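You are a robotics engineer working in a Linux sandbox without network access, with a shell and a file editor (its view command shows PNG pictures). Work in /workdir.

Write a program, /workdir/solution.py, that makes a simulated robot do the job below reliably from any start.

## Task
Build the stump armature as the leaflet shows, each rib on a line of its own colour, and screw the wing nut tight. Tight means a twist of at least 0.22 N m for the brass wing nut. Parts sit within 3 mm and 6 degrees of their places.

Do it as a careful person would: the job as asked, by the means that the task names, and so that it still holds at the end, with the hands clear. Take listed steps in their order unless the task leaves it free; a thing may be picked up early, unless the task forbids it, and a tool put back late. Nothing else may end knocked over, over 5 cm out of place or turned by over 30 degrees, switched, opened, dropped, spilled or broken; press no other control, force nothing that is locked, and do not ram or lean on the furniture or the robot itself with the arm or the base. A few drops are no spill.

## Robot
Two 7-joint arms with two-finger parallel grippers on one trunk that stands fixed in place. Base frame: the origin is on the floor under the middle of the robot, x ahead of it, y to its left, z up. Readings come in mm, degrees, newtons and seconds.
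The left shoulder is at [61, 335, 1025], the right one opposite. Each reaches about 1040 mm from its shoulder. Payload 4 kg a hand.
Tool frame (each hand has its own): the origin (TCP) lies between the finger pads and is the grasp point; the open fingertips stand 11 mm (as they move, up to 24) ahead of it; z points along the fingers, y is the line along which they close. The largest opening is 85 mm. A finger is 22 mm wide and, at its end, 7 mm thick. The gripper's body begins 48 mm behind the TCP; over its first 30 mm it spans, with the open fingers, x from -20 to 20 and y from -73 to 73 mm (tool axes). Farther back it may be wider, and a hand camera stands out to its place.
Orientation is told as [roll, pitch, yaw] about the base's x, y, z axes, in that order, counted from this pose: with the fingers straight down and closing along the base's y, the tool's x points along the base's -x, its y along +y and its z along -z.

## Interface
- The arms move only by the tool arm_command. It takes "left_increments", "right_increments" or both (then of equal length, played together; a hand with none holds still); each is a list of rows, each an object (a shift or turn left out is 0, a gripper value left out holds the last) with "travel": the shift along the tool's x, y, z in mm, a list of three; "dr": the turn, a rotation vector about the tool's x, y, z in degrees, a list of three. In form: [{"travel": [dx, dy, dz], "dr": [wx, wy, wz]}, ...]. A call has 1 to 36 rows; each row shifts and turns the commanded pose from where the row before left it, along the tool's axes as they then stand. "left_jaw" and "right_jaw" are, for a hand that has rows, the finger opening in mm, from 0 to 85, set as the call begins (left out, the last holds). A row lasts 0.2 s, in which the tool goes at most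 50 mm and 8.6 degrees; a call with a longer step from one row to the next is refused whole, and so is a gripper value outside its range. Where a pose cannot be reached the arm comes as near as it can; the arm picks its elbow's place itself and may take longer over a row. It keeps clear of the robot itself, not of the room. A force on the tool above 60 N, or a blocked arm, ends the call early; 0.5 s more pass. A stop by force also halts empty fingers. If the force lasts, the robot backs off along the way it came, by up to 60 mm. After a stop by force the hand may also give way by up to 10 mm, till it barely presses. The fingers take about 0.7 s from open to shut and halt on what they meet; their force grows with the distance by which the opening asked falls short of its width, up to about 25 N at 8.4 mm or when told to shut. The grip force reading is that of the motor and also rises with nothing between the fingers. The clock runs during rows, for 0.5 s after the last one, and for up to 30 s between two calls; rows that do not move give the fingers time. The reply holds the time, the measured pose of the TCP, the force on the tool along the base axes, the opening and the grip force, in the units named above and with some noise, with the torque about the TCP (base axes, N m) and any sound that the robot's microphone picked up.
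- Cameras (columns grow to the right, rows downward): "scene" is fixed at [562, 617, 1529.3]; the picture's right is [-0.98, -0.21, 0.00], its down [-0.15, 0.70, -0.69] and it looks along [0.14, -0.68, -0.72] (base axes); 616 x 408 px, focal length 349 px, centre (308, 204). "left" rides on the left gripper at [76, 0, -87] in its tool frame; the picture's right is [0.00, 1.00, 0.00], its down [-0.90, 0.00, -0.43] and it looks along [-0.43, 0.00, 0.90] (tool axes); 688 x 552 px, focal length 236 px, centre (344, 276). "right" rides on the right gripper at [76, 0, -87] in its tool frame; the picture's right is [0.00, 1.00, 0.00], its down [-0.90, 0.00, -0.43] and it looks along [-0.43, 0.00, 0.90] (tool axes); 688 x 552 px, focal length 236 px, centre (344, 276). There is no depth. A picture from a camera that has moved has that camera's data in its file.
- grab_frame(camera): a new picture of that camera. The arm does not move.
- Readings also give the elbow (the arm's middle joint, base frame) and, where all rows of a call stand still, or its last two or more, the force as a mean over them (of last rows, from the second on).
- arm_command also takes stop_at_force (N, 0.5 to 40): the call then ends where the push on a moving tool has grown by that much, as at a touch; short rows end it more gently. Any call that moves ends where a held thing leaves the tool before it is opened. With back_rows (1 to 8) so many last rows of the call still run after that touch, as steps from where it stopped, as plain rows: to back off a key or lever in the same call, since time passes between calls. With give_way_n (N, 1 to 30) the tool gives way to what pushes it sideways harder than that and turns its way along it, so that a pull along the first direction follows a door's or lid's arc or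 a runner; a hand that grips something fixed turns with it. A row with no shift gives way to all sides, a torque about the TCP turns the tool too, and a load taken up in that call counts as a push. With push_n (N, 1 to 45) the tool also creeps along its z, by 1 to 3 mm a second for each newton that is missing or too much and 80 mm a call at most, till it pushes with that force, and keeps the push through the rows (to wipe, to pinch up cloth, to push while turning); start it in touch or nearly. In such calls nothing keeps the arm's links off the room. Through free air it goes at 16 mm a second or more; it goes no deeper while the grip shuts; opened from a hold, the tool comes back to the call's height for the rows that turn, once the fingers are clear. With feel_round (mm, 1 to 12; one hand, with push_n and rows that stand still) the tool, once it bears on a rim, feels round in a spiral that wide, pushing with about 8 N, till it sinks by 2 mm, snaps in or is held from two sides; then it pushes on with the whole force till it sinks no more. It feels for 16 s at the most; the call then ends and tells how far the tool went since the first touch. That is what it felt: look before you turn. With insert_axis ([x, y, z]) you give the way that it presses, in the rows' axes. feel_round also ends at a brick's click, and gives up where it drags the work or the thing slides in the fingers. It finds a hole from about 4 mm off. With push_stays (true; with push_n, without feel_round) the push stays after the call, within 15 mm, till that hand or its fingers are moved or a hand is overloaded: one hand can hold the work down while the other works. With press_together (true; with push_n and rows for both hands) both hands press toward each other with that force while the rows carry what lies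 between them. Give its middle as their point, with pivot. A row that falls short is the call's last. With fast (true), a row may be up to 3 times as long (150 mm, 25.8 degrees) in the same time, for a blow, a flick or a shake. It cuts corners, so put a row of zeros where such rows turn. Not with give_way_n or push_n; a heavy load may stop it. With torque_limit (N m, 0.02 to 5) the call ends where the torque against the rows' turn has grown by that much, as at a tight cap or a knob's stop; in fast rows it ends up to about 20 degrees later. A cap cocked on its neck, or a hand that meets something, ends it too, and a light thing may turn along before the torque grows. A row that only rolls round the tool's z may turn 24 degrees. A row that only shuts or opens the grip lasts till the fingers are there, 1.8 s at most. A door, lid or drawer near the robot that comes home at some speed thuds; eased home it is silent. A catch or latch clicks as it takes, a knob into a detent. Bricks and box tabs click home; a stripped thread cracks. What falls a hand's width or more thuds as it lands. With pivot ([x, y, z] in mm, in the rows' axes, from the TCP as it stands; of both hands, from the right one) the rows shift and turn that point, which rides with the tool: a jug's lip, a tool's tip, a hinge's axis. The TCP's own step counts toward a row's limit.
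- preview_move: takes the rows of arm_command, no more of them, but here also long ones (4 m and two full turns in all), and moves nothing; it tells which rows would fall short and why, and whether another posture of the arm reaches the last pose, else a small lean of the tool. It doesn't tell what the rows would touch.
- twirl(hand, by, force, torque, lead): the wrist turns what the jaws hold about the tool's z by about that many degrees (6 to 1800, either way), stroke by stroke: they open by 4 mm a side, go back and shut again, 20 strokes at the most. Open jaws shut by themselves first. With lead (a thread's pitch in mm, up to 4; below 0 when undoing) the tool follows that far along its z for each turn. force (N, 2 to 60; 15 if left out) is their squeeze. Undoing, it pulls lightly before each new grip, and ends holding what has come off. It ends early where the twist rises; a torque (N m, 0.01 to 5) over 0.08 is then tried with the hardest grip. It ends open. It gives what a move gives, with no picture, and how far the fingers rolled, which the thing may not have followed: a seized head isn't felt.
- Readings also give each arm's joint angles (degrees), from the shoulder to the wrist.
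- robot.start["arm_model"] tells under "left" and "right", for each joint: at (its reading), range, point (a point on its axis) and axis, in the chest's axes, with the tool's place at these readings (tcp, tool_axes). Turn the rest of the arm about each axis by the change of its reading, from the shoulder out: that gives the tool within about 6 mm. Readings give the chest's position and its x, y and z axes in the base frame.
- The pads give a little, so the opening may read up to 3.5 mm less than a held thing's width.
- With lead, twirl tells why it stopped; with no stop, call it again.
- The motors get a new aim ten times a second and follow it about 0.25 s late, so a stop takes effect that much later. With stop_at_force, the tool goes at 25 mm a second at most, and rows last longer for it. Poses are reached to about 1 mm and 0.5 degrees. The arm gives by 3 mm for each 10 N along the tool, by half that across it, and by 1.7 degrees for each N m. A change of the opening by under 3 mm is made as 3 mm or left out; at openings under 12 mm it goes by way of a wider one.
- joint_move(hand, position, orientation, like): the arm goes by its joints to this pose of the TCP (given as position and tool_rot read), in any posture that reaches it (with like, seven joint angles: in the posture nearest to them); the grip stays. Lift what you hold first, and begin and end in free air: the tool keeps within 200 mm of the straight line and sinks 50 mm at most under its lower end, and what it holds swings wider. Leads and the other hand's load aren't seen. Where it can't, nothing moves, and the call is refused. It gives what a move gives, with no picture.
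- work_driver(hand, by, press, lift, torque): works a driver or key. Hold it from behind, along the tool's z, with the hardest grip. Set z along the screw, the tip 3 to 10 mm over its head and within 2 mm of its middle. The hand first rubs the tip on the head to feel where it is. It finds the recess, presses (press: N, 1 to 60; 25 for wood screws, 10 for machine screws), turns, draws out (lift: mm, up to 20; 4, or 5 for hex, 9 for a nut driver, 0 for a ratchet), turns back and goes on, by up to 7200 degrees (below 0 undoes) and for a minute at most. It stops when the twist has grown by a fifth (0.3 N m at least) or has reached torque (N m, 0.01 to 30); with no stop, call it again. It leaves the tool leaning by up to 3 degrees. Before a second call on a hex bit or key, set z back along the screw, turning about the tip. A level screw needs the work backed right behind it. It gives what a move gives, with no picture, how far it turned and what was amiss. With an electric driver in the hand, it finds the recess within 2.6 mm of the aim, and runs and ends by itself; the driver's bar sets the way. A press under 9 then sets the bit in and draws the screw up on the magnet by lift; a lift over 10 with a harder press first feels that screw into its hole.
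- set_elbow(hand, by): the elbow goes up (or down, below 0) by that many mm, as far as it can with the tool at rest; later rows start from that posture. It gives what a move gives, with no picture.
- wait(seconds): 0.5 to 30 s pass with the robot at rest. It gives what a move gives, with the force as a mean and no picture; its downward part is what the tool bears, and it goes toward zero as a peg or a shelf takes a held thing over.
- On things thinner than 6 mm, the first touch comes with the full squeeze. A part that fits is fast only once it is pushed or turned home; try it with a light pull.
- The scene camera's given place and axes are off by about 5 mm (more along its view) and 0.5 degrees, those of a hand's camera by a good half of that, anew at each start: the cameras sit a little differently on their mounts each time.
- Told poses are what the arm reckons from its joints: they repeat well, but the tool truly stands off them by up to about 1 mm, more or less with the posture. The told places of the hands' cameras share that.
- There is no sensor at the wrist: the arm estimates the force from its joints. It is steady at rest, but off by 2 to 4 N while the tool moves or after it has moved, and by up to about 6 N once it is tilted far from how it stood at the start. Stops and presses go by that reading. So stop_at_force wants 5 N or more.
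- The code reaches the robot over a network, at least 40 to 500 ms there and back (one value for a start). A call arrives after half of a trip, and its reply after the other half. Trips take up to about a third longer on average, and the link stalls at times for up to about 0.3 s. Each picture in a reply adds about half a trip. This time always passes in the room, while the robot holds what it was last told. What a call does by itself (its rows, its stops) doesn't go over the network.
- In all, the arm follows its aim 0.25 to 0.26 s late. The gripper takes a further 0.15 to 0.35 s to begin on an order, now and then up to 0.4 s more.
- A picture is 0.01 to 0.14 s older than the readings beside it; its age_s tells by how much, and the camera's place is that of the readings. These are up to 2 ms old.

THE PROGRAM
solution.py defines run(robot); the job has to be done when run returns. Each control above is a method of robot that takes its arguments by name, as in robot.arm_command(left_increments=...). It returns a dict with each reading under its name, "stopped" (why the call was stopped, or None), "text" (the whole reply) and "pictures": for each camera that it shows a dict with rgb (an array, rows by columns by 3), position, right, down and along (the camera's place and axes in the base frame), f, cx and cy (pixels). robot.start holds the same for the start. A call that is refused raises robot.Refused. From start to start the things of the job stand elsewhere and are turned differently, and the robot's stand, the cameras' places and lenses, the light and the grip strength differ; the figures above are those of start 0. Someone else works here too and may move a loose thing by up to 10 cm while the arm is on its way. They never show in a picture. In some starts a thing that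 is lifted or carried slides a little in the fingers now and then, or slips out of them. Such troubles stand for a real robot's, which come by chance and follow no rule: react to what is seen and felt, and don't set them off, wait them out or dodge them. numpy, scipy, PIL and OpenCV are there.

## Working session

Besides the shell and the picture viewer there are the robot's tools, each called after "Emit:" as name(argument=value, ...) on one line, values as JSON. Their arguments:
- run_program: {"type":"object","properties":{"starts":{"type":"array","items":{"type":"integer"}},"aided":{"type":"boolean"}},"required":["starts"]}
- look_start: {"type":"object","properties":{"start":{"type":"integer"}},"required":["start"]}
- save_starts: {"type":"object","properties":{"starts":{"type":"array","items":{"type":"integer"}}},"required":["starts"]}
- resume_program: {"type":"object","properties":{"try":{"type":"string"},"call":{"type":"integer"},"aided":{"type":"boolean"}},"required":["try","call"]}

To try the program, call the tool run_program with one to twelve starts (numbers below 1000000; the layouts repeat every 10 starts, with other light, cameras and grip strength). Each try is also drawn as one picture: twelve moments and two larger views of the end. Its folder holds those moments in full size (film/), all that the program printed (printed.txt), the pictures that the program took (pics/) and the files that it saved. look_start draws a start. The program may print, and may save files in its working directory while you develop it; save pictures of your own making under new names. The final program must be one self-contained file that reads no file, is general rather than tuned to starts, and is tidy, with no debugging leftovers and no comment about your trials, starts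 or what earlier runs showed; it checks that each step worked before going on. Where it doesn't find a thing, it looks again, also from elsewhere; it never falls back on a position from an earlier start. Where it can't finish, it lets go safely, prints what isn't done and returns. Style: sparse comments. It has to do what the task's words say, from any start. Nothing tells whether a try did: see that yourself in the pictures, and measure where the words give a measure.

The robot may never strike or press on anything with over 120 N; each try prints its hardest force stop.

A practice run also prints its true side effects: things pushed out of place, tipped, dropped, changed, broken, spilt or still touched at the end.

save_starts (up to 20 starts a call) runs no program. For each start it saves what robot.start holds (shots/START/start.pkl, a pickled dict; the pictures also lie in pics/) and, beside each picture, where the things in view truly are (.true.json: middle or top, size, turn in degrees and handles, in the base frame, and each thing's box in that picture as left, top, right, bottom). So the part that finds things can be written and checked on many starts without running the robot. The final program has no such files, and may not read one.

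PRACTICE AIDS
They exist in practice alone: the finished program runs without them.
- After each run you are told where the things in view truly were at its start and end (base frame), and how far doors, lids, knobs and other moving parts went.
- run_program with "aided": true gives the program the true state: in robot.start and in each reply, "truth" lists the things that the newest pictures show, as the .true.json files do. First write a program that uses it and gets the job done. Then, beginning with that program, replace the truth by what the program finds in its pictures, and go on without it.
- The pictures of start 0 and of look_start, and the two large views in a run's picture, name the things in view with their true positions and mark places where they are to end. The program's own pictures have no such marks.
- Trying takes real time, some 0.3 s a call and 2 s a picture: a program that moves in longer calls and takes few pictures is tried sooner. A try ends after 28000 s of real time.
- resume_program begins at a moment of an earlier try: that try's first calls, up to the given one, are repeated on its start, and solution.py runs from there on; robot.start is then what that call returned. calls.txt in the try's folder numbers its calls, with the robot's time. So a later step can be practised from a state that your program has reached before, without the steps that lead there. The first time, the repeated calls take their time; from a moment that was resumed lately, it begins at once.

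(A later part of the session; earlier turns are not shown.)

```bash
cd /workdir; cat src/j_job.py | head -520
```

```text
# ---------------------------------------------------------------- what is where

class Bench:
    """The two arms, and what they have seen: the base, the parts built on it and those that lie loose."""

    LOOKOUTS = {'left': [(620, 220, 10), (780, 240, 35), (620, 40, 25)],
                'right': [(560, -340, 10), (680, -410, 20), (620, -150, 25)]}
    AREAS = {'left': (505, 1000, -20, 470), 'right': (505, 900, -620, -200)}
    TOURS = {'left': [(620, 130), (790, 130), (620, 330), (790, 330), (780, -90), (570, -90)],
             'right': [(600, -300), (780, -300), (570, -90), (780, -90), (600, -500), (780, -500), (660, 70)]}
    KINDS = {'left': (SPACERS, LARGE_DISC, SMALL_DISC, CROWN), 'right': (WING_NUT, STUBS, *RIBS)}

    def __init__(self, robot):
        self.robot = robot
        self.left, self.right = Arm(robot, 'left'), Arm(robot, 'right')
        self.busy, self.base, self.slots, self.loose = self.right, None, [], []
        self.built = [Thing(kind, np.zeros(3), np.eye(3)) for kind in (BASE, POST)]

    def park(self, arm):
        p, R = np.array([500.0, 380 * arm.sign, 1060]), tool(0, 10)
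        if arm.aim[2] < 1040:
            arm.go(arm.eased(at(arm.aim, 1060), arm.aim_R))
        if self.base and norm(at(arm.aim - self.base.p, 0)) < 250:
            arm.go((arm.aim + p) / 2)
        arm.jump(p, R)

    def lookouts(self, arm):
        for x, y, tilt in self.LOOKOUTS[arm.side]:
            arm.travel(np.array([x, y, 1000.0]), tool(0, tilt), jaw=85)
            yield arm.look()

    def round_views(self, arm, p):
        """Views of a place from three sides, from as low as the things round it allow."""
        p = np.clip(p, [500, -620, 0], [850, 420, 1000])
        cloud, az, views = self.obstacles(p), arm.facing(p), []
        z = cloud[np.linalg.norm(at(p, 0) - cloud * [1, 1, 0], axis=1) < 240, 2].max(initial=max(p[2], TABLE + 70)) + 45
        for turn, reach in ((180, 100), (-70 * arm.sign, 85), (70 * arm.sign, 85)):
            eye = at(p, z) + reach * way(az + turn) - 45 * way(az)
            arm.travel(*arm.eased(eye, tool(az, 12)), z if views else 1000, jaw=85)
            views.append(arm.look())
        return views

    def learn_base(self, arm):
        """Find the base and, from several sides of it, how the camera sits on the hand."""
        for view in self.lookouts(arm):
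            if seen := spot_base(view):
                break
        else:
            raise Failed('the base was not found')
        (p, R), views, az = seen, [view], arm.facing(seen[0])
        for turn, tilt, back in ((-40 * arm.sign, 35, 70), (0, 25, 110), (40 * arm.sign, 45, 60)):
            arm.travel(at(p, 990) - back * way(az + turn), tool(az + turn, tilt))
            views.append(arm.look())
        p, R, _ = fit(LINES, views, at(p, DECK), R, [30, 30, 0, 0, 0, 30], (8, 5, 3, 2), arm=arm)
        p, R, met = fit(LINES, views, p, R, [30, 30, 2, 0, 0, 30], (8, 6, 4, 3, 2, 2), arm=arm, pads=True)
        if met < 0.6:
            raise Again('the base was not seen clearly')
        self.base = Thing(BASE, p, R)
        log('base', p, self.base.yaw, met, arm.mount)  #DEV
        self.note(arm, view, self.KINDS[arm.side])

    def sight(self, arm, view, *added):
        """Measure anew where the base stands, behind any part just added; False if the view doesn't show it."""
        view = view.past([arm.held.on(arm).cloud] if arm.held else [])
        body = Group([*self.built, *added], range(len(self.built)))

        def fitted(p, yaw):
            return fit(body, [view], at(p, DECK), rot('z', yaw), [5, 5, 1, 0, 0, 1.5], (6, 4, 3, 2, 2))

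        fits, yaw = [fitted(self.base.p, self.base.yaw)], self.base.yaw
        if fits[0][2] < 0.7:
            fits += [fitted(fits[0][0], yaw + turn) for turn in (-18, -12, -7, -3, 3, 7, 12, 18)]
            if seen := spot_base(view):
                fits.append(fitted(seen[0], yaw + wrap(azimuth(seen[1][:, 0]) - yaw, 120)))
        p, R, met = max(fits, key=lambda f: f[2])
        log('sight', p, p - self.base.p, wrap(azimuth(R[:, 0]) - self.base.yaw), met)  #DEV
        show(view, [(body, p, R)], 'sight %.2f' % met, centre=p + 70 * UP, size=260)  #DEV
        if met > 0.55:
            self.base = Thing(BASE, p, R)
        return met > 0.55

    def overlooks(self, arm, *added):
        """Views of the armature from above."""
        az = arm.facing(self.base.p)
        tilt = 55 if arm is self.left else 25
        for turn, back, z in ((0, 57, 985), (-25 * arm.sign, 130, 1030), (25 * arm.sign, 100, 1030)):
            z += 60 * bool(arm.held)
            arm.travel(at(self.base.p, z) - back * way(az + turn), tool(az + turn, tilt), z,
                       jaw=None if arm.held else 70)
            view = arm.look()
            if self.sight(arm, view, *added):
                yield view

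    def overlook(self, arm):
        if not (view := next(self.overlooks(arm), None)):
            raise Failed('the base was lost from sight')
        return view

    def inspect(self, arm, part, slack, outs=(0,)):
        """Where a part that was just built in is seen to be, and the view that shows it."""
        for view in self.overlooks(arm, part):
            if seen := self.measure(view, part, slack, outs):
                return seen, view
        arm.lose(part.on(self.base), 'is not in its place')

    def measure(self, view, part, slack, outs=(0,)):
        """Where a part is seen to be, in the frame of the base, or None; outs: how far out of place it may stand."""
        due, others = part.on(self.base), [t for t in self.built if t is not part]
        body = Group([t.within(part) for t in [part] + others], shown=[0])
        fits = [fit(body, [view], due.p + out * due.R[:, 0], due.R, slack, (5, 3, 2, 2), due.R) for out in outs]
        fits = [(p, R, met, view.tinted(part.kind, p, R)) for p, R, met in fits]
        p, R, met, tinted = max(fits, key=lambda f: f[2] + 0.5 * f[3] - norm(f[0] - due.p) / 300)
        log('placed', part.kind.name, due.R.T @ (p - due.p), due.R.T @ unspin(R @ due.R.T), met, 'tint', tinted)  #DEV
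        show(view, [(body, p, R)], 'placed %.2f' % met, centre=due.middle, size=120)  #DEV
        if met > 0.5 and (tinted > 0.6 or part.kind not in RIBS):
            return Thing(part.kind, p, R).within(self.base)

    def square(self, arm, view, rib):
        """Measure how far the parts on the rod, a new rib with them, are turned against the lines of the base."""
        if sum(t.kind in RIBS for t in self.built) > 4:  # From above, six ribs hide the lines.
            az = arm.facing(self.base.p)
            arm.travel(at(self.base.p, 930) - 180 * way(az), tool(az, 30))
            self.sight(arm, view := arm.look(), rib)
        base, things = self.base, self.built + [rib]
        lines, parts = (max((fit(Group(things, shown), [view], base.p, base.R @ rot('z', a), [0.5, 0.5, 0, 0, 0, 4],
                                 (4, 3, 2, 2)) for a in (0, -3, 3)), key=lambda f: f[2])[1]
                        for shown in ([0], range(2, len(self.built))))
        self.base = Thing(BASE, base.p, lines)
        self.turn_parts(azimuth(lines.T @ parts[:, 0]))
        log('square', wrap(self.base.yaw - base.yaw), self.skew, self.base.yaw)  #DEV
        show(view, [(Group(things, [0]), base.p, lines)], 'lines', centre=base.p, size=240)  #DEV

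    def turn_parts(self, by):
        self.built[2:] = [t.on(Thing(None, np.zeros(3), rot('z', by))) for t in self.built[2:]]

    @property
    def skew(self):
        return np.mean([wrap(t.yaw, 60) for t in self.built if t.kind.period == 60])

    def note(self, arm, view, kinds):
        """Add the things of these kinds that stand in a view to the list of loose things."""
        area = self.AREAS[arm.side]
        seen = [thing for kind in kinds if kind not in RIBS for thing in spot(view, kind, area, TABLE)]
        if set(kinds) & set(RIBS):
            ribs = spot_rack(view, area)
            seen += ribs
            self.slots += [rib for rib in ribs if all(norm(rib.p - slot.p) > 10 for slot in self.slots)]
        self.loose = seen + [old for old in self.loose if all(norm(old.middle - new.middle) > 15 for new in seen)]

    def hunt(self, arm, kind, lost):
        """Search for a thing that may lie any way, first where it was lost."""
        known = [t for t in self.loose + [t.on(self.base) for t in self.built] if t.kind.tint == kind.tint]
        blanks = [t.p + (PAINTED if kind in RIBS else kind.paint) @ t.R.T for t in known]
        blanks += [self.base.p + P @ self.base.R.T for P in STRIPES if kind in RIBS]
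        obstacles, enough = self.obstacles(self.base.p, reach=1e4), 0.95 if kind in RIBS else 1.15
        far = 1000 if kind is CROWN else 890

        def best(place, guesses, search):
            views = [view.past(blanks) for view in self.round_views(arm, place)]
            x0, x1, *sides = around(place, 170)
            guesses = guesses + (glimpse(views, kind, (max(x0, 495), min(x1, far), *sides)) if search else [])
            finds = [pin_down(views, guess, obstacles) for guess in guesses]
            for sure, t in finds: log('pinned', kind.name, t.middle, t.lean, sure); show(views[0], [(kind.shape, t.p, t.R)], 'hunt %.2f' % sure)  #DEV
            return max(((sure, t) for sure, t in finds
                        if t.middle[0] < far and all(norm(t.middle - other.middle) > 12 for other in known)),
                       key=lambda f: f[0], default=(0, None))

        finds = []
        places = [at(p, TABLE) for p in ([lost.middle] if lost else []) + self.TOURS[arm.side]]
        for n, place in enumerate(places):
            first, rough = sure, thing = best(place, [lost] if lost and n == 0 else [], True)
            if sure > 0.65 and (sure < 1.2 or norm(at(thing.middle - place, 0)) > 50):
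                sure, thing = best(rough.middle, [rough], False)
                if thing and norm(thing.middle - rough.middle) < 4:
                    sure = max(sure, first)
            finds.append((sure, thing))
            if sure > enough:
                break
        sure, thing = max(finds, key=lambda f: f[0])
        if sure < enough - 0.12:
            raise Failed(f'a {kind.name} is missing')
        thing.stray = True
        self.loose = [t for t in self.loose
                      if t.kind in RIBS or kind.shape.contains(t.within(thing).cloud).mean() < 0.02]
        return thing

    def find(self, arm, kind):
        """All the things of a kind that are still to be built in."""
        due = kind.count - sum(t.kind is kind for t in self.built)
        lost, arm.lost = arm.lost, None
        views = iter(()) if lost else self.lookouts(arm)
        while len(things := [t for t in self.loose if t.kind is kind]) < due:
            if view := next(views, None):
                self.note(arm, view, [kind])
            else:
                found = self.hunt(arm, kind, lost)
                self.loose.append(found)
        return things

    def obstacles(self, near, but=None, reach=280):
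        things = [t for t in self.loose if t is not but] + [t.on(self.base) for t in self.built[1:]]
        cloud = np.concatenate([t.cloud for t in things] + [self.base.p + BOARD, SHELF]
                               + [slot.p + SLOT @ slot.R.T for slot in self.slots])
        return cloud[np.linalg.norm((cloud - near)[:, :2], axis=1) < reach]

    def barriers(self, near, but=None):
        """The obstacles for a hand that comes down from above, which cannot get under them either."""
        cloud = self.obstacles(near, but, 440)
        under = np.concatenate([(cloud - z * UP)[cloud[:, 2] > TABLE + z] for z in range(15, 180, 15)])
        return np.concatenate([cloud, under[np.unique(under // [6, 6, 15], axis=0, return_index=True)[1]]])

    def cost(self, arm, p, R, opening, obstacles):
        """How awkward a pose of the hand is, for the arm and for the things round it; from 100 on it won't do."""
        tips, body = headroom(p, R, opening)
        gap = min(clearance(p, R, opening, np.concatenate([obstacles, WALL, CABINET])), body - 2)
        tight = max(0, 12 - gap) ** 2 / 16 + max(0, 12 - clearance(p, R, opening, LEAFLET)) ** 2 / 4
        missed = sum(norm(p - q + 20 * (R - Q)[:, 2]) < 12 and abs(R[:, 1] @ Q[:, 1]) > 0.9 for q, Q in arm.misses)
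        return arm.strain(p, R) + tight + 100 * (min(gap, tips) < 1) + 60 * missed


# ---------------------------------------------------------------- taking and carrying

class Handler(Bench):
    def standing(self, arm, kind):
        """The things of a kind that stand ready; one that lies is stood up first, or left for last if hemmed in."""
        for _ in range(10):
            things = self.find(arm, kind)
            fallen = [t for t in things if t.lean > 20 and kind.holds]
            upright = [t for t in things if t not in fallen]
            if not any(self.stand_up(arm, thing) for thing in fallen):
                if upright:
                    return upright
                self.drag(arm, next(t for t in self.loose if t.kind is kind))
        raise Failed(f'a fallen {kind.name} could not be stood up')

    def choose(self, arm, kind, grasps):
        """The easiest of the grasps of any loose thing of a kind, as its cost, the thing and the hand's pose."""
        choices = []
        for thing in self.standing(arm, kind):
            barriers = self.barriers(thing.p, thing)
            for p, R in grasps(thing):
                off = abs(wrap(azimuth(R[:, 0]) - arm.facing(p)))
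                cost = self.cost(arm, p, R, kind.span + 13, barriers) + off / 60 + norm(p - self.base.p) / 15
                choices.append((cost - 50 * thing.stray, thing, p, R))
        return min(choices, key=lambda c: c[0])

    def hover(self, arm, p, R, opening, short):
        """Come down from above to just short of a pose, in a posture that suits it."""
        stop = p + short
        above = arm.eased(at(stop, max(stop[2], 915 if arm is self.left else 975)), R)
        arm.travel(*above, 985, jaw=opening)
        if norm(at(stop - self.base.p, 0)) > 190:
            arm.jump(*above)
        elif norm(arm.p - above[0]) > 6 or norm(unspin(arm.R @ above[1].T)) > 5:
            arm.go(above := arm.eased(at(stop, 1050), R))
            arm.jump(*above)
        if not arm.go((stop, R), step=20, stop_at_force=12):
            arm.go(above)
            arm.misses.append((p, R))
            raise Again('the hand met something on its way down')

    def fetch(self, arm, kind, grasps):
        """Look closely at a thing of a kind, and take it."""
        _, thing, p, R = self.choose(arm, kind, grasps)
        log('fetch', kind.name, thing.p, azimuth(R[:, 0]), _)  #DEV
        if self.cost(arm, p, R, kind.span + 13, self.barriers(thing.p, thing)) > 100:
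            if not self.stand_up(arm, thing):
                self.drag(arm, next(t for t in self.loose if t.kind is kind and norm(t.middle - thing.middle) < 9))
            raise Again(f'the {kind.name} had to be moved into the open')
        self.hover(arm, p, R, max(50, kind.span + 13), 38 * UP - 22 * R[:, 2])
        self.loose.remove(thing)
        if thing.lean < 1:
            view = arm.look()
            seen = spot(view, kind, around(thing.p, 10), thing.p[2], [thing.yaw] if kind in RIBS else None)
            if not seen and kind in RIBS and not thing.stray:
                self.slots, self.loose = [], [t for t in self.loose if t.stray or t.kind not in RIBS]
                raise Again('the rack is not where it was')
            if not seen:
                arm.lose(thing, 'is not where it was')
            thing, stray = seen[0], thing.stray
            show(view, [(kind.shape, thing.p, thing.R)], 'pre')  #DEV
            if stray and kind is STUBS and bore_shows(view, thing):
                self.loose.append(thing.turned(thing.R @ FLIP))
                raise Again('a stub stands on its head')
        self.take(arm, thing, *min(grasps(thing), key=lambda g: norm(unspin(g[1] @ R.T))), kind.span)

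    def take(self, arm, thing, p, R, span):
        up, opening = unit(UP - R[:, 1] * R[2, 1]), span + 13
        above = p + 30 * up
        arm.go(*[(at(above, arm.aim[2]), R)] * (norm(at(above - arm.aim, 0)) > 24), (above, R), jaw=opening)
        if not arm.go(p, stop_at_force=8) and norm(arm.p - p) < 3:
            arm.go(arm.p + up)
        reached = norm(arm.p - p) < 4.5
        if reached:
            with suppress(Again):
                arm.grip(0)
        if not reached or abs(arm.width - span) > 4.5:
            arm.grip(opening)
            arm.go(arm.aim + 50 * up)
            arm.misses.append((p, R))
            arm.lose(thing, 'was not gripped')
        offset = arm.R.T @ (thing.p - arm.p) * [1, 0, 1] + R.T @ (thing.p - p) * [0, 1, 0]
        arm.held, arm.taken = Thing(thing.kind, offset, R.T @ thing.R), thing

    def in_hand(self, arm, view):
        """See how the held thing sits in the fingers now."""
        kind, was = arm.held.kind, arm.held.on(arm)
        pads = Thing(None, arm.p + 12 * arm.R[:, 2], rot('z', azimuth(arm.R[:, 1]) - 90))
        body, fits = Group([was.within(pads)]), []
        for drop in (0, 6, 12, 18):
            p, R, met = fit(body, [view], pads.p - drop * UP, pads.R, [1.5, 1, 20, 2, 10, 2], (6, 4, 3, 2, 2), pads.R)
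            now = was.within(pads).on(Thing(None, p, R))
            fits.append((met + 0.5 * view.tinted(kind, now.p, now.R) + 0.05 * (drop == 0), met, now))
        _, met, now = max(fits, key=lambda f: f[0])
        log('held', kind.name, pads.R.T @ (now.p - was.p), pads.R.T @ unspin(now.R @ was.R.T), met, [int(f[0] * 100) for f in fits])  #DEV
        show(view, [(kind.shape, now.p, now.R)], 'held %.2f' % met, centre=arm.p, size=110)  #DEV
        if met > 0.5:
            arm.held = now.within(arm)

    def crossing(self, arm, p, R):
        """The two ends of a level way to over a pose, no higher than the things between ask."""
        obstacles = self.obstacles((arm.aim + p) / 2, reach=450)
        tree, load = cKDTree(obstacles), arm.held.cloud

        def room(q, Q):
            cloud = q + load @ Q.T
            return min(clearance(q, Q, arm.width, obstacles), *headroom(q, Q, arm.width),
                       tree.query(cloud)[0].min(), cloud[:, 2].min() - TABLE)

        for z in arm.aim[2] + np.arange(55, 300, 25):
            ends = arm.eased(at(arm.aim, z), arm.aim_R), arm.eased(at(p, z), R)
            if all(room(*pose) > 12 for pose in arm.between(*ends[0], *ends[1], 20, 10)):
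                break
        return ends

    def circle(self, arm, p, R, radial):
        """Carry round the armature, at the height of the pose, to that pose; radial: the hand turns along."""
        centre, stops = at(self.base.p, p[2]), [arm.aim + 25 * UP, arm.eased(at(arm.aim, p[2]), arm.aim_R)]
        first, last = (arm.bearing(azimuth(q - centre), centre) for q in (arm.aim, p))
        ribs = [t.on(self.base).yaw for t in self.built if t.kind in RIBS]
        for a in np.linspace(first, last, int(abs(last - first) / 8) + 2)[:-1]:
            passing = min([abs(wrap(a - yaw)) for yaw in ribs] + [90])
            radius = max(norm(p - centre), np.interp(passing, [16, 45], [138, 100]) if radial else 140)
            stops.append(arm.eased(centre + radius * way(a), rot('z', (a - last) * radial) @ R))
        arm.go(*stops, arm.eased(p, R), turn=8.4)

    def holds(self, arm, thing, obstacles):
        """The ways to grip a thing as it lies, each as its cost, the hand's pose and the width between the pads."""
        body = thing.cloud
        for (point, across, span), side, tilt in product(thing.kind.holds, (1, -1), range(-60, 61, 15)):
            y, tip = side * thing.R @ across, tip_reach(span)
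            up = unit(UP - y * y[2])
            R = np.array([np.cross(up, y), y, -up]).T @ rot('y', tilt)
            options = []
            for lift in np.arange(0, 14, 1.5) if abs(y[2]) < 0.8 else ():
                p = thing.p + thing.R @ point - (tip - 10) * R[:, 2] + lift * up
                on_pads, off_table = abs(lift * up @ R).max() < 10, headroom(p, R, span + 13)
                if on_pads and off_table[0] > 1.5 and off_table[1] > 4 and clearance(p, R, span + 13, body) > 1:
                    cost = self.cost(arm, p, R, span + 13, obstacles) + arm.strain(*arm.eased(p + 60 * UP, R)) / 2
                    options.append((cost + lift / 1.5 + 10 * abs(y[2]), p, R, span))
            yield from sorted(options, key=lambda o: o[0])[:1]

    def free_place(self, arm, near):
        """A bare part of the table, well within reach."""
        tree = cKDTree(self.obstacles(near, reach=1e4)[:, :2])
        z = 1070 if arm.held else 1000
        arm.travel(np.array([520.0, 370 * arm.sign, z]), tool(0, 20), z, jaw=None if arm.held else 85)
        view = arm.look()
        patch, busy = grid(range(-55, 56, 4), range(-40, 41, 4), [0]), view.steep.max(0)

        def cost(p):
            clutter = np.mean(lookup(np.maximum(busy, 1 - view.free), view.project(p + patch), 1.0) > 0.5)
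            return 200 * clutter + max(0, 110 - tree.query(p[:2])[0]) / 4 + norm(p - near) / 60

        return min(grid(range(575, 636, 20), range(*{'left': (200, 401, 20), 'right': (-560, -199, 20)}[arm.side]), [TABLE]), key=cost)

    def settings(self, arm, held, place, span):
        """The ways to set a held thing down at a place, on its foot or else on its side, with their costs."""
        kind, az, obstacles = held.kind, arm.facing(place), self.barriers(place)
        turns = [(abs(a) / 30 * (kind in RIBS), rot('z', az + a))
                 for a in (range(-90, 91, 15) if kind in RIBS else range(0, 360, 15))]
        turns += [(60 + 15 * (rot('z', a) @ rest)[0, 2], rot('z', az + a) @ rest @ rot('z', roll))
                  for rest in kind.rests for a in (0, 180) for roll in range(0, 360, kind.period or 30)]
        for penalty, R in turns:
            low = (kind.shape.points @ R.T)[:, 2].min()
            goal, Q = Thing(kind, at(place - R @ kind.shape.middle, TABLE - low), R), R @ held.R.T
            p = goal.p - Q @ held.p
            if Q[2, 2] < 0.1 and abs(Q[2, 1]) < 0.1 and (fall := max(0, 1.5 - headroom(p, Q, span)[0])) < 8:
                cost = self.cost(arm, p + (fall + 0.1) * UP, Q, span + 13, obstacles)
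                if (cost := cost + arm.strain(*arm.raised(p, Q)) / 2) < 100:
                    yield cost + penalty + 3 * Q[2, 2] + 2 * fall, goal

    def sort_ends(self, arm, stub):
        """A lying stub with its bored end as its foot, going by a close look at one end; None if there is no room."""
        obstacles, looks = self.barriers(stub.middle, stub), []
        for end, z in product((stub, stub.turned(stub.R @ FLIP)), range(60, 180, 20)):
            az = azimuth(end.R[:, 2])
            p, R = stub.middle + z * (way(az) + UP) - 10 * UP, tool(az, 0)
            if (cost := self.cost(arm, p, R, 85, obstacles)) < 100:
                looks.append((cost + z / 5 - 40 * end.R[2, 2], end, p, R))
        if not looks:
            return None
        _, end, p, R = min(looks, key=lambda look: look[0])
        self.hover(arm, p, R, 85, 0)
        view = arm.look()
        self.loose.remove(stub)
        seen = nearby(view, end) or arm.lose(stub, 'is not where it was')
        self.loose.append(seen.turned(seen.R @ FLIP) if bore_shows(view, seen) else seen)
        return self.loose[-1]

    def stand_up(self, arm, fallen):
        """Set a fallen thing on its foot, or so that this can be done next; False if that is too awkward."""
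        if fallen.kind is STUBS and 20 < fallen.lean < 160 and not (fallen := self.sort_ends(arm, fallen)):
            return False
        kind, obstacles, plans = fallen.kind, self.barriers(fallen.middle, fallen), []
        twins = [fallen] + [fallen.turned(fallen.R @ FLIP)] * (kind is SPACERS)
        holds = [(t, *hold) for t in twins for hold in self.holds(arm, t, obstacles) if hold[0] < 100]
        place = holds and self.free_place(arm, fallen.middle)
        for thing, cost, p, R, span in sorted(holds, key=lambda hold: hold[1]):
            if all(cost < plan[0] for plan in plans):
                plans += [(cost + more, thing, p, R, span, goal)
                          for more, goal in self.settings(arm, thing.within(Thing(None, p, R)), place, span)]
        if not plans:
            return False
        cost, thing, p, R, span, goal = min(plans, key=lambda plan: plan[0])
        log('stand up', kind.name, thing.middle, thing.lean, 'cost', cost, p, R[:, 2], R[:, 0], 'to', goal.p, goal.yaw, goal.lean)  #DEV
        self.hover(arm, p, R, span + 13, 45 * UP)
        self.loose.remove(fallen)
        seen = nearby(arm.look(), thing) or arm.lose(thing, 'is not where it was')
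        self.take(arm, seen, p + seen.p - thing.p, R, span)
        self.unhook(arm)
        self.set_down(arm, goal)
        return True

    def unhook(self, arm):
        """Draw what was just taken out from under anything that overhangs it."""
        obstacles, load = self.obstacles(arm.p), arm.held.on(arm).cloud
        tree = cKDTree(obstacles)

        def snags(shift):
            path = [k * shift + 3 * UP for k in (0.3, 0.6, 1)] + [shift + z * UP for z in range(8, 60, 6)]
            return norm(shift) / 3 + sum(np.sum(tree.query(load + d)[0] < 2.5)
                                         + 50 * (clearance(arm.p + d, arm.R, arm.width, obstacles) < 1) for d in path)

        shift = min([0 * UP] + [r * way(a) for r in (25, 50) for a in range(0, 360, 30)], key=snags)
        log('unhook', shift, snags(0 * UP), snags(shift))  #DEV
        if shift.any():
            arm.go(arm.aim + 3 * UP, arm.aim + 3 * UP + shift, step=8)

    def drag(self, arm, thing):
        """Draw a thing that cannot be gripped into the open, under the fingertips; a flat rib is turned lengthwise."""
        obstacles, cloud, centre = self.barriers(thing.middle, thing), thing.cloud, thing.paint.mean(0)
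        top = at(centre, cloud[np.argsort(np.linalg.norm((cloud - centre)[:, :2], axis=1))[:20], 2].max())
        tree, length = cKDTree(obstacles[:, :2]), azimuth(thing.R[:, 2])
        obstacles, askew = obstacles[obstacles[:, 2] > top[2] + 4], wrap(arm.facing(centre) - length, 180)
        turn, opening, sides = 0, 12, range(0, 360, 15)
        far = norm(at(centre - arm.shoulder, 0)) > 700
        if thing.kind in RIBS and abs(thing.R[2, 1]) > 0.99 and far and abs(askew) > 50:
            turn, opening, sides = askew - 40 * np.sign(askew), 66, (length - 90, length + 90)

        def moved(what, shift, k=1.0):
            Q = rot('z', k * turn)
            return Thing(what.kind, top + k * shift + Q @ (what.p - top), Q @ what.R)

        def room(shift):
            clouds = [moved(thing, shift, k).cloud for k in (0.3, 0.6, 1)]
            gaps = [np.minimum(tree.query(c[:, :2])[0], 30).mean() for c in clouds]
            return sum(gaps) - max(0, 530 - clouds[-1][:, 0].min()) - (centre + shift)[0] / 30

        def cost(hand):
            return self.cost(arm, hand.p, hand.R, opening, obstacles) + 10 * hand.R[2, 2]

        shifts = sorted(((room(60 * way(a)), 60 * way(a)) for a in range(0, 360, 15)), key=lambda s: -s[0])[:8]
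        turns = (tool(a, tilt) for a in sides for tilt in range(0, 51, 10))
        hands = sorted((Thing(None, top - tip_reach(opening) * R[:, 2], R) for R in turns), key=cost)[:8]
        _, hand, shift = min(((cost(hand) + cost(moved(hand, shift)) - 3 * gain, hand, shift)
                              for hand, (gain, shift) in product(hands, shifts)), key=lambda plan: plan[0])
        log('drag', thing.kind.name, thing.middle, shift, turn, hand.p, hand.R[:, 2], cost(hand), cost(moved(hand, shift)))  #DEV
        if cost(hand) > 90:
            raise Failed(f'a {thing.kind.name} is out of reach')
        self.hover(arm, hand.p, hand.R, opening, 70 * UP)
        if arm.probe(hand.p - 12 * UP, 5, 25):
            end = moved(Thing(None, arm.aim, arm.aim_R), shift)
            arm.go((end.p, end.R), step=4, push_n=8)
        arm.go(arm.aim + 60 * UP)
        self.loose.remove(thing)
        arm.lost = moved(thing, shift)

    def set_down(self, arm, goal):
        """Carry low to over the goal, turn the hand there and put the thing down."""
        p, R = arm.holding(goal)
        arm.misses.append((p, R))
        ends = self.crossing(arm, p, rot('z', arm.facing(p) - arm.facing(arm.aim)) @ arm.aim_R)
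        arm.go(*ends, arm.raised(p, ends[1][1]))
        arm.jump(*arm.raised(p, R))
        arm.go((p + 25 * UP, R), step=20, stop_at_force=12)
        if norm(arm.p - p) > 35 or norm(unspin(arm.R @ R.T)) > 8:
            raise Again('the hand did not get to where it was to let go')
        arm.misses.pop()
        if arm.probe(p - 10 * UP, 5, 35) and arm.p[2] > p[2] + 3:
            arm.probe(p - 10 * UP, 7, 35)
        log('down', arm.held.on(arm).p - goal.p)  #DEV
        arm.grip(min(85, arm.width + 18))
        arm.go(arm.aim + 4 * UP - 35 * arm.aim_R[:, 2], arm.aim + 70 * UP - 50 * arm.aim_R[:, 2])
        goal.stray = True
        self.loose.append(goal)

    def put_back(self, arm):
        """Set what the hand holds where it was taken or, if that won't do, on a bare part of the table."""
        goal = arm.taken
        if goal.p[2] > RACK + 3 or self.cost(arm, *arm.holding(goal), arm.width + 13, self.barriers(goal.p)) > 55:
            settings = self.settings(arm, arm.held, self.free_place(arm, goal.p), arm.width)
            _, goal = min(settings, key=lambda setting: setting[0], default=(0, goal))
        self.set_down(arm, goal)


# ---------------------------------------------------------------- the steps

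class Job(Handler):
```

```bash
cd /workdir; sed -n 520,880p src/j_job.py; cat src/z_dev.py
```

```text
class Job(Handler):
    LEAN = 55

    def draw_near(self):
        """If the base stands where the hands cannot work all round it, draw it to a better place by its rod."""
        arm, base = self.left, self.base
        tree = cKDTree(np.concatenate([SHELF] + [t.cloud for t in self.loose])[:, :2])

        def cost(p):
            return max(0, norm((p - WORKPLACE)[:2]) - 30) + max(0, 150 - tree.query(p[:2])[0]) + norm(p - base.p) / 20

        goal = min(WORKPLACE + grid(range(-60, 61, 10), range(-60, 61, 10), [0]), key=cost)
        log('draw', base.p, goal, cost(base.p), cost(goal))  #DEV
        if cost(base.p) < cost(goal) + 12:
            return
        az = arm.facing(base.p) + wrap(base.yaw + 30 - arm.facing(base.p), 60)
        p, R = base.p + 30 * UP - 12 * way(az), tool(az, self.LEAN)
        arm.travel(p + 70 * UP - 40 * way(az), R, 1000, jaw=60)
        if self.sight(arm, arm.look()) and norm(self.base.p - base.p) < 8:
            p = p + self.base.p - base.p
            if arm.go(p + 30 * UP, p, stop_at_force=10):
                arm.grip(0)
                arm.go(arm.aim + at(goal - self.base.p, 0), step=6)
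                self.base = Thing(BASE, arm.p + self.base.p - p, self.base.R)
                arm.grip(60)
        arm.go(arm.aim + 70 * UP - 40 * way(az))
        self.overlook(arm)
        if cost(self.base.p) > cost(goal) + 12:
            raise Again('the base is not yet where it is to be')

    def hub_grasps(self, thing):
        for az in range(30, 390, 60) if thing.kind.period else range(0, 360, 10):
            for tilt in (self.LEAN, 40)[:1 + thing.stray]:
                R = thing.R @ tool(az, tilt)
                if abs(wrap(azimuth(R[:, 0]) - self.left.facing(thing.p))) < 95 + 40 * thing.stray:
                    yield thing.p + thing.R @ ((thing.kind.floor + 24) * UP - 12 * way(az)), R

    def above_rod(self, arm, R, z):
        """The pose near the axes R that holds the thing upright over the rod, its flats turned to the rod's."""
        held = R @ arm.held.R
        held = spin(np.cross(held[:, 2], UP) * 57.3) @ held
        turn = wrap(self.base.yaw - azimuth(held[:, 0]), 60) if arm.held.kind.period == 60 else 0
        return arm.holding(Thing(arm.held.kind, at(self.base.p, z), rot('z', azimuth(held[:, 0]) + turn)))

    def over_rod(self, arm, R):
        """Bring the held thing low to the side of the base, then up and over the tip of the rod."""
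        p, Q = self.above_rod(arm, R, TIP + 20)
        aside = p + [0, 160 * arm.sign, 0]
        arm.go(*self.crossing(arm, aside, Q), (aside, Q))
        self.line_up(arm, R)

    def line_up(self, arm, R):
        view = arm.look()
        self.in_hand(arm, view)
        if not self.sight(arm, view):
            self.overlook(arm)
        arm.go(self.above_rod(arm, R, TIP + 20))
        self.in_hand(arm, arm.look())
        arm.settle(*self.above_rod(arm, R, TIP + 5))

    def stack(self, kind, level):
        arm, part = self.left, Thing(kind, level * UP, np.eye(3))
        self.fetch(arm, kind, self.hub_grasps)
        try:
            self.thread_on(arm, level)
        except Again:
            if arm.held or norm(at(arm.lost.p - self.base.p, 0)) > 15:
                raise
        arm.grip(kind.span + 20)
        arm.go(arm.aim + 6 * UP, arm.aim + 14 * UP - 45 * way(azimuth(arm.R[:, 0])))
        seen, _ = self.inspect(arm, part, [2, 2, 0, 0, 0, 10 * bool(kind.period)])
        arm.lost = None
        self.built.append(Thing(kind, part.p, seen.R))

    def thread_on(self, arm, level):
        R = tool(arm.facing(self.base.p), self.LEAN)
        self.over_rod(arm, R)
        for n in range(7):
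            arm.probe(arm.aim - (arm.held.on(arm).p[2] - DECK - level + 8) * UP, 12, 16)
            short = arm.held.on(arm).p[2] - DECK - level
            log('seat', short, arm.held.on(arm).p - self.base.p)  #DEV
            if 2.5 < short < 20:
                self.in_hand(arm, arm.look())
                short = arm.held.on(arm).p[2] - DECK - level
            if short < 2.5:
                return
            if n % 3 < 2:
                arm.feel(-UP, 12, 5)
            else:
                arm.go(arm.aim + (TIP + 20 - arm.held.on(arm).p[2]) * UP)
                self.line_up(arm, R)
        raise Again(f'the {arm.held.kind.name} did not go down the rod')

    def rib_grasps(self, rib):
        yield rib.p + rib.R @ [38, 0, 111], rib.R @ tool(0, 12)

    def slot(self, kind, line, r=24.0, z=0.0):
        """A rib in line with the slots, with its inner edge r from the rod and its foot z over the deck."""
        az = line + self.skew
        return Thing(kind, r * way(az) + z * UP, rot('z', az)).on(self.base)

    def push_in(self, arm, line, z):
        """Slide the held rib in, then rock the hand so that the foot gets home as well as the top."""
        goal = self.slot(arm.held.kind, line, 21, z)
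        arm.probe(arm.holding(goal)[0], 7, 16)
        log('deck', z, 'in', arm.held.on(arm).within(goal).p + [21, 0, 0])  #DEV
        if arm.held.on(arm).within(goal).p[0] > 10:
            return False
        pads, turn = arm.aim + 12 * arm.aim_R[:, 2], spin(4 * goal.R[:, 1])
        arm.go((pads + turn @ (arm.aim - pads), turn @ arm.aim_R), turn=1.5)
        return True

    def bring_rib(self, arm, kind, line):
        def pose(r, z):
            return arm.holding(self.slot(kind, line, r, z))

        def lower():
            """Let the rib down on the deck; it then seems to be this high over it."""
            arm.go(pose(60, 42))
            if not arm.probe(arm.aim - 54 * UP, 6, 54):
                raise Again('a rib did not meet the base')
            return arm.held.on(arm).p[2] - self.base.p[2]

        self.fetch(arm, kind, self.rib_grasps)
        self.circle(arm, *pose(62, 46), radial=True)
        gripped = arm.held
        for lift in (0.6, 1.3, 0.1, 0.6):
            self.sight(arm, arm.look())
            if (z := lower()) > 12 and arm.held is gripped:  # A rib that slides this far also swings its foot outward.
                log('slid', z)  #DEV
                arm.go(arm.aim + 40 * UP)
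                arm.held = Thing(kind, np.array([22, 0, -z]), rot('y', -12)).on(gripped)
                z = lower()
            arm.settle(*pose(56, z + lift))
            if self.push_in(arm, line, z + lift):
                return
            arm.go(pose(62, z + lift), pose(62, 46))
        raise Again('a rib did not go into its slots')

    def slide_in(self, kind, line):
        """Fit a rib and, by it, keep the parts on the lines: a little to the left, as the nut will drag them right."""
        arm = self.right
        if there := [t for t in self.find(arm, kind) if t.lean < 8 and norm(t.p - self.slot(kind, line, 30).p) < 20]:
            self.loose.remove(there[0])
        else:
            self.bring_rib(arm, kind, line)
        for tries in range(4, -1, -1):
            arm.grip(22)
            arm.go(arm.aim + 50 * UP)
            centre, due = self.base.p, self.slot(kind, line).within(self.base)
            seen, view = self.inspect(arm, due, [8, 3, 0, 1, 3, 3], range(0, 57, 7))
            self.square(arm, view, seen)
            r, turn = norm(seen.p), 0.4 - self.skew
            if r < 25.6 and abs(turn) < 1.4 or r < 27 and tries < 2:
                return self.built.append(self.slot(kind, line).within(self.base))
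            if not tries:
                raise Failed('a rib would not go home')
            self.base, r = Thing(BASE, centre, self.base.R), max(24, r - 1)
            rib = self.slot(kind, line, r)
            p, R = next(self.rib_grasps(rib))
            arm.travel(p + 45 * UP, R, 975, jaw=22)
            self.take(arm, rib, p, R, kind.span)
            self.turn_parts(turn)
            arm.go(arm.holding(self.slot(kind, line, r, 0.3)))
            self.push_in(arm, line, 0.3)

    def nut_grasps(self, nut):
        for az in (-90, 90):
            yield nut.p + 25 * nut.R[:, 2], nut.R @ tool(az, 0)

    def start_nut(self):
        arm = self.right
        self.fetch(arm, WING_NUT, self.nut_grasps)
        R = tool(arm.facing(self.base.p) + 100, 0)
        self.over_rod(arm, R)
        for _ in range(4):
            arm.probe(arm.aim - 18 * UP, 5, 18)
            if arm.held.on(arm).p[2] > TIP - 1.2:
                arm.feel(-UP, 6, 4)
            log('nut down', arm.held.on(arm).p - self.base.p)  #DEV
            arm.roll(180, 12)
            low = arm.p[2]
            if arm.probe(arm.aim + 10 * UP, 6) and arm.p[2] < low + 3:
                return arm.grip(56)
            arm.go(arm.aim + 20 * UP, self.above_rod(arm, R, TIP + 20))
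            self.line_up(arm, R)
        raise Again('the wing nut did not take the thread')

    def tighten(self):
        """Half turns with the hub between the fingers, which bear on the wings; small steps once it is seated."""
        arm, twists, seated = self.right, [0], False
        first, yaw = arm.facing(self.base.p) + 100, self.base.yaw

        def turned():
            return (first - azimuth(arm.aim_R[:, 0]) + 60) % 360 - 60

        def nudged():
            arm.roll(3, 1.5, rest=2)
            return arm.twist

        arm.settle(at(self.base.p, TIP + 23), tool(azimuth(arm.R[:, 0]) + 90, 0))
        arm.roll(3, 3, jaw=0)
        idle = [nudged() for _ in range(8)]
        for _ in range(70):
            if seated:
                twists.append(np.mean([nudged() for _ in range(4)]) - np.mean(idle))
                self.sight(arm, arm.look())
                log('twist', twists[-1], np.mean(idle), wrap(self.base.yaw - yaw))  #DEV
                twist, dragged = max(np.mean(twists[-2:]), twists[-1] - 0.15), wrap(yaw - self.base.yaw)
                if twist > (0.25 if dragged > 4 else 0.33) or dragged > 15:
                    break
                seated = twists[-1] > 0.1
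            else:
                seated = not arm.roll(max(10, 180 - turned()), 9, jaw=0, torque_limit=0.3)
                idle += [arm.twist] * (not seated)
            if not 12 < arm.width < 30:
                raise Failed('the wing nut is not between the fingers')
            if turned() > (215 if seated else 170):
                arm.roll(-186, 22, jaw=54, sink=0.6 * (arm.aim[2] > TIP + 16))
                if seated:
                    arm.roll(6, 3, jaw=0)
        else:
            raise Failed('the wing nut did not get tight')
        arm.grip(54)
        nut = Thing(WING_NUT, 154.5 * UP, rot('z', azimuth(arm.R[:, 0]) + 28 - self.base.yaw))
        if not (seen := self.measure(arm.look(), nut, [1, 1, 6, 0, 0, 20])) or seen.p[2] > 156.5:
            print('The wing nut is tight, but was not seen down on the cap.')
        arm.go(arm.aim + 30 * UP)
        self.built.append(seen or nut)
        view = self.overlook(arm)
        self.built = [t.kind in RIBS and self.measure(view, t, [2, 4, 0, 1, 1, 4]) or t for t in self.built]

    def push_on(self, n):
        arm, rib = self.right, [t for t in self.built if t.kind is BLUE_RIB][n]

        def seat():
            return Thing(STUBS, PIN_FOOT, PIN_AXES).on(rib.on(self.base))

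        def grasps(tilt, stub):
            for turn in range(0, 360, 15):
                R = stub.R @ tool(turn, tilt)
                yield stub.p + 32 * stub.R[:, 2] - 10 * R[:, 2], R

        def best(tilt):
            cost, R = min(((self.cost(arm, p, R, 30, obstacles) + arm.strain(p + 30 * axis, R), R)
                           for p, R in grasps(tilt, seat())), key=lambda c: c[0])
            return cost + self.choose(arm, STUBS, lambda stub: grasps(tilt, stub))[0], tilt, R

        def stub(out):
            turned = R @ arm.held.R
            return arm.holding(Thing(STUBS, seat().p + out * axis, spin(np.cross(turned[:, 2], axis) * 57.3) @ turned))

        def short():
            log('stub in', arm.held.on(arm).within(seat()).p)  #DEV
            return (arm.held.on(arm).p - seat().p) @ axis

        axis, obstacles = seat().R[:, 2], self.obstacles(seat().p)
        cost, tilt, R = min(map(best, range(0, 61, 10)), key=lambda c: c[0])
        log('stub plan', cost, tilt, azimuth(R[:, 0]), R[:, 2])  #DEV
        self.fetch(arm, STUBS, lambda stub: grasps(tilt, stub))
        self.circle(arm, *stub(48), radial=False)
        for _ in range(4):
            view = arm.look()
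            self.in_hand(arm, view)
            self.sight(arm, view)
            arm.settle(*stub(25))
            arm.probe(stub(-6)[0], 8, 31)
            if short() > 14:
                arm.feel(-axis, 10, 4)
            if 1.5 < short() < 14:
                arm.probe(arm.aim - (short() + 6) * axis, 16, 20)
            if short() < 3.5:
                break
            arm.go(arm.aim + (48 - short()) * axis)
        else:
            raise Again('a stub did not go onto its pin')
        arm.grip(32)
        arm.go(arm.aim - 40 * arm.aim_R[:, 2])
        self.built.append(self.inspect(arm, seat().within(self.base), [3, 3, 10, 3, 3, 0])[0])

    def steps(self):
        for arm in (self.right, self.left):
            yield arm, self.learn_base, arm
        yield self.left, self.draw_near
        for level, disc in ((0, LARGE_DISC), (44, SMALL_DISC), (88, SMALL_DISC)):
            yield self.left, self.stack, SPACERS, level
            yield self.left, self.stack, disc, level + 20
        side = self.right.bearing(-70, self.base.p)
        for kind, first in zip(RIBS, (0, 60)):
            for line in sorted(range(first, 360, 120),
                               key=lambda a: -abs(self.right.bearing(self.base.yaw + a, self.base.p) - side)):
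                yield self.right, self.slide_in, kind, line
        yield self.left, self.stack, CROWN, 124
        yield self.right, self.start_nut
        yield self.right, self.tighten
        for n in range(3):
            yield self.right, self.push_on, n

    def attempt(self, step, *args):
        for _ in range(10):
            try:
                if 'blocked' in (self.busy.stopped or ''):
                    self.busy.raise_elbow()
                    self.park(self.busy)
                if self.busy.held:
                    self.put_back(self.busy)
                return step(*args)
            except Again as trouble:
                log('AGAIN', trouble)  #DEV
                print(f'Trying again: {trouble}.')
        raise Failed('a step kept going wrong')

    def build(self):
        resume(self) or [self.park(arm) for arm in (self.left, self.right)]  #DEV
#FIN        self.park(self.left)
#FIN        self.park(self.right)
        for n, (arm, step, *args) in enumerate(self.steps()):  #DEV
#FIN        for arm, step, *args in self.steps():
            if skip(self, n): continue  #DEV
            if arm is not self.busy:
                self.park(self.busy)
                self.busy = arm
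                if step != self.learn_base:
                    self.overlook(arm)
            self.attempt(step, *args)
        self.park(self.busy)

    def give_up(self, trouble):
        """Tell what is left to do, put back what the hand holds and get clear."""
        arm, kinds = self.busy, [*self.KINDS['left'], *self.KINDS['right']]
        left = [f'{n} x {kind.name}' for kind in kinds if (n := kind.count - sum(t.kind is kind for t in self.built))]
        print(f'Stopped: {trouble}. Not built in: {", ".join(left) or "nothing"}.')
        with suppress(Failed, self.robot.Refused):
            if arm.held:
                self.put_back(arm)
        with suppress(Failed, self.robot.Refused):
            arm.grip(min(85, arm.width + 20))
            self.park(arm)


def run(robot):
    job = Job(robot)
    try:
        job.build()
    except (ValueError, TypeError, AttributeError, IndexError, KeyError, NameError):  #DEV
        import traceback; traceback.print_exc(file=_LOG); print('BUG')  #DEV
    except (Failed, robot.Refused) as trouble:
        import traceback; traceback.print_exc(file=_LOG)  #DEV
        job.give_up(trouble)
    finally:  #DEV
        dump()  #DEV
import pickle,time as _time
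from PIL import Image as _Image
_LOG=open('log.txt','w');_V=[];_IM=[];_T=[0]
def log(*a):
    print('%.0f'%_T[0],*[np.round(x,1).tolist() if isinstance(x,np.ndarray) else round(float(x),2) if isinstance(x,(float,np.floating)) else x for x in a],file=_LOG,flush=True)
def trace(s,what,p,R,opt=None):
    e=unspin(s.R@R.T);_T[0]=s.reply['t']
    log('  ',s.side[0],what,np.round(p,1),'err',s.p-p,e,'F',s.force,'T',s.reply[s.side+'_torque'][2],'w',s.width,s.joints.round().astype(int).tolist(),opt or '',(s.stopped or '')[:75], s.reply.get('sound','') or '')
def keep(v,arm):
    v.n=len(_V);_V.append((arm.side,v.p,v.R,v.width,arm.mount.copy(),arm.wood,_T[0]))
def show(v,items,text,centre=None,size=None):
    sh,p,R=items[0];c=p+R@sh.middle if centre is None else centre
    half=min(250,max(25,.5*v.f*(size or 1.27*norm(sh.points.max(0)-sh.points.min(0)))/max(60,(c-v.C)@v.M[:,2])))
    sc=240/(2*half);x0,y0=np.round(v.project(c)-half)
    M=np.array([[sc,0,-x0*sc+(sc-1)/2],[0,sc,-y0*sc+(sc-1)/2]])
    im=cv2.warpAffine((np.clip(np.clip(v.rgb,0,9)**.7/1.35,0,1)*255).astype(np.uint8),M,(240,240),flags=cv2.INTER_CUBIC)
    for sh,p,R in items:
        P,_=sh.edges(v,p,R)
        for q in np.round(v.project(p+P@R.T)@M[:,:2].T+M[:,2]).astype(int):
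            if 0<=q[0]<240 and 0<=q[1]<240: im[q[1],q[0]]=(0,255,0)
    cv2.putText(im,'%d %s'%(v.n,text),(2,12),0,.42,(255,0,0),1);_IM.append(im)
def dump():
    pickle.dump(_V,open('views.pkl','wb'))
    for j in range(0,len(_IM),32):
        ims=_IM[j:j+32];W=np.zeros((240*((len(ims)+7)//8),240*8,3),np.uint8)
        for k,i in enumerate(ims): W[240*(k//8):240*(k//8+1),240*(k%8):240*(k%8+1)]=i
        _Image.fromarray(W).save('fits%d.jpg'%(j//32),quality=88)
def truth(robot,name,rep=None):
    return [t for t in (rep or robot.start).get('truth',[]) if name in t['name']]
_ST={};RESUME=None
def _pk(t): return (t.kind.name,t.p,t.R)
def _up(t): return Thing(next(k for k in [*globals().values()] if isinstance(k,Kind) and k.name==t[0]),t[1],t[2])
def skip(job,n):
    if RESUME and n<RESUME['n']: return True
    _ST[n]=dict(n=n,t=_T[0],arms={a.side:(a.mount,a.wood,a.aim,a.aim_R) for a in (job.left,job.right)},base=job.base and _pk(job.base),slots=[_pk(t) for t in job.slots],loose=[_pk(t) for t in job.loose],built=[_pk(t) for t in job.built],busy=job.busy.side)
    pickle.dump(_ST,open('states.pkl','wb'));log('STEP',n)
def resume(job):
    if not RESUME: return False
    for a in (job.left,job.right): a.mount,a.wood=RESUME['arms'][a.side][:2]
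    job.base,job.slots,job.loose,job.built,job.busy=_up(RESUME['base']),[_up(t) for t in RESUME.get('slots',[])],[_up(t) for t in RESUME['loose']],[_up(t) for t in RESUME['built']],getattr(job,RESUME['busy'])
    return True
```

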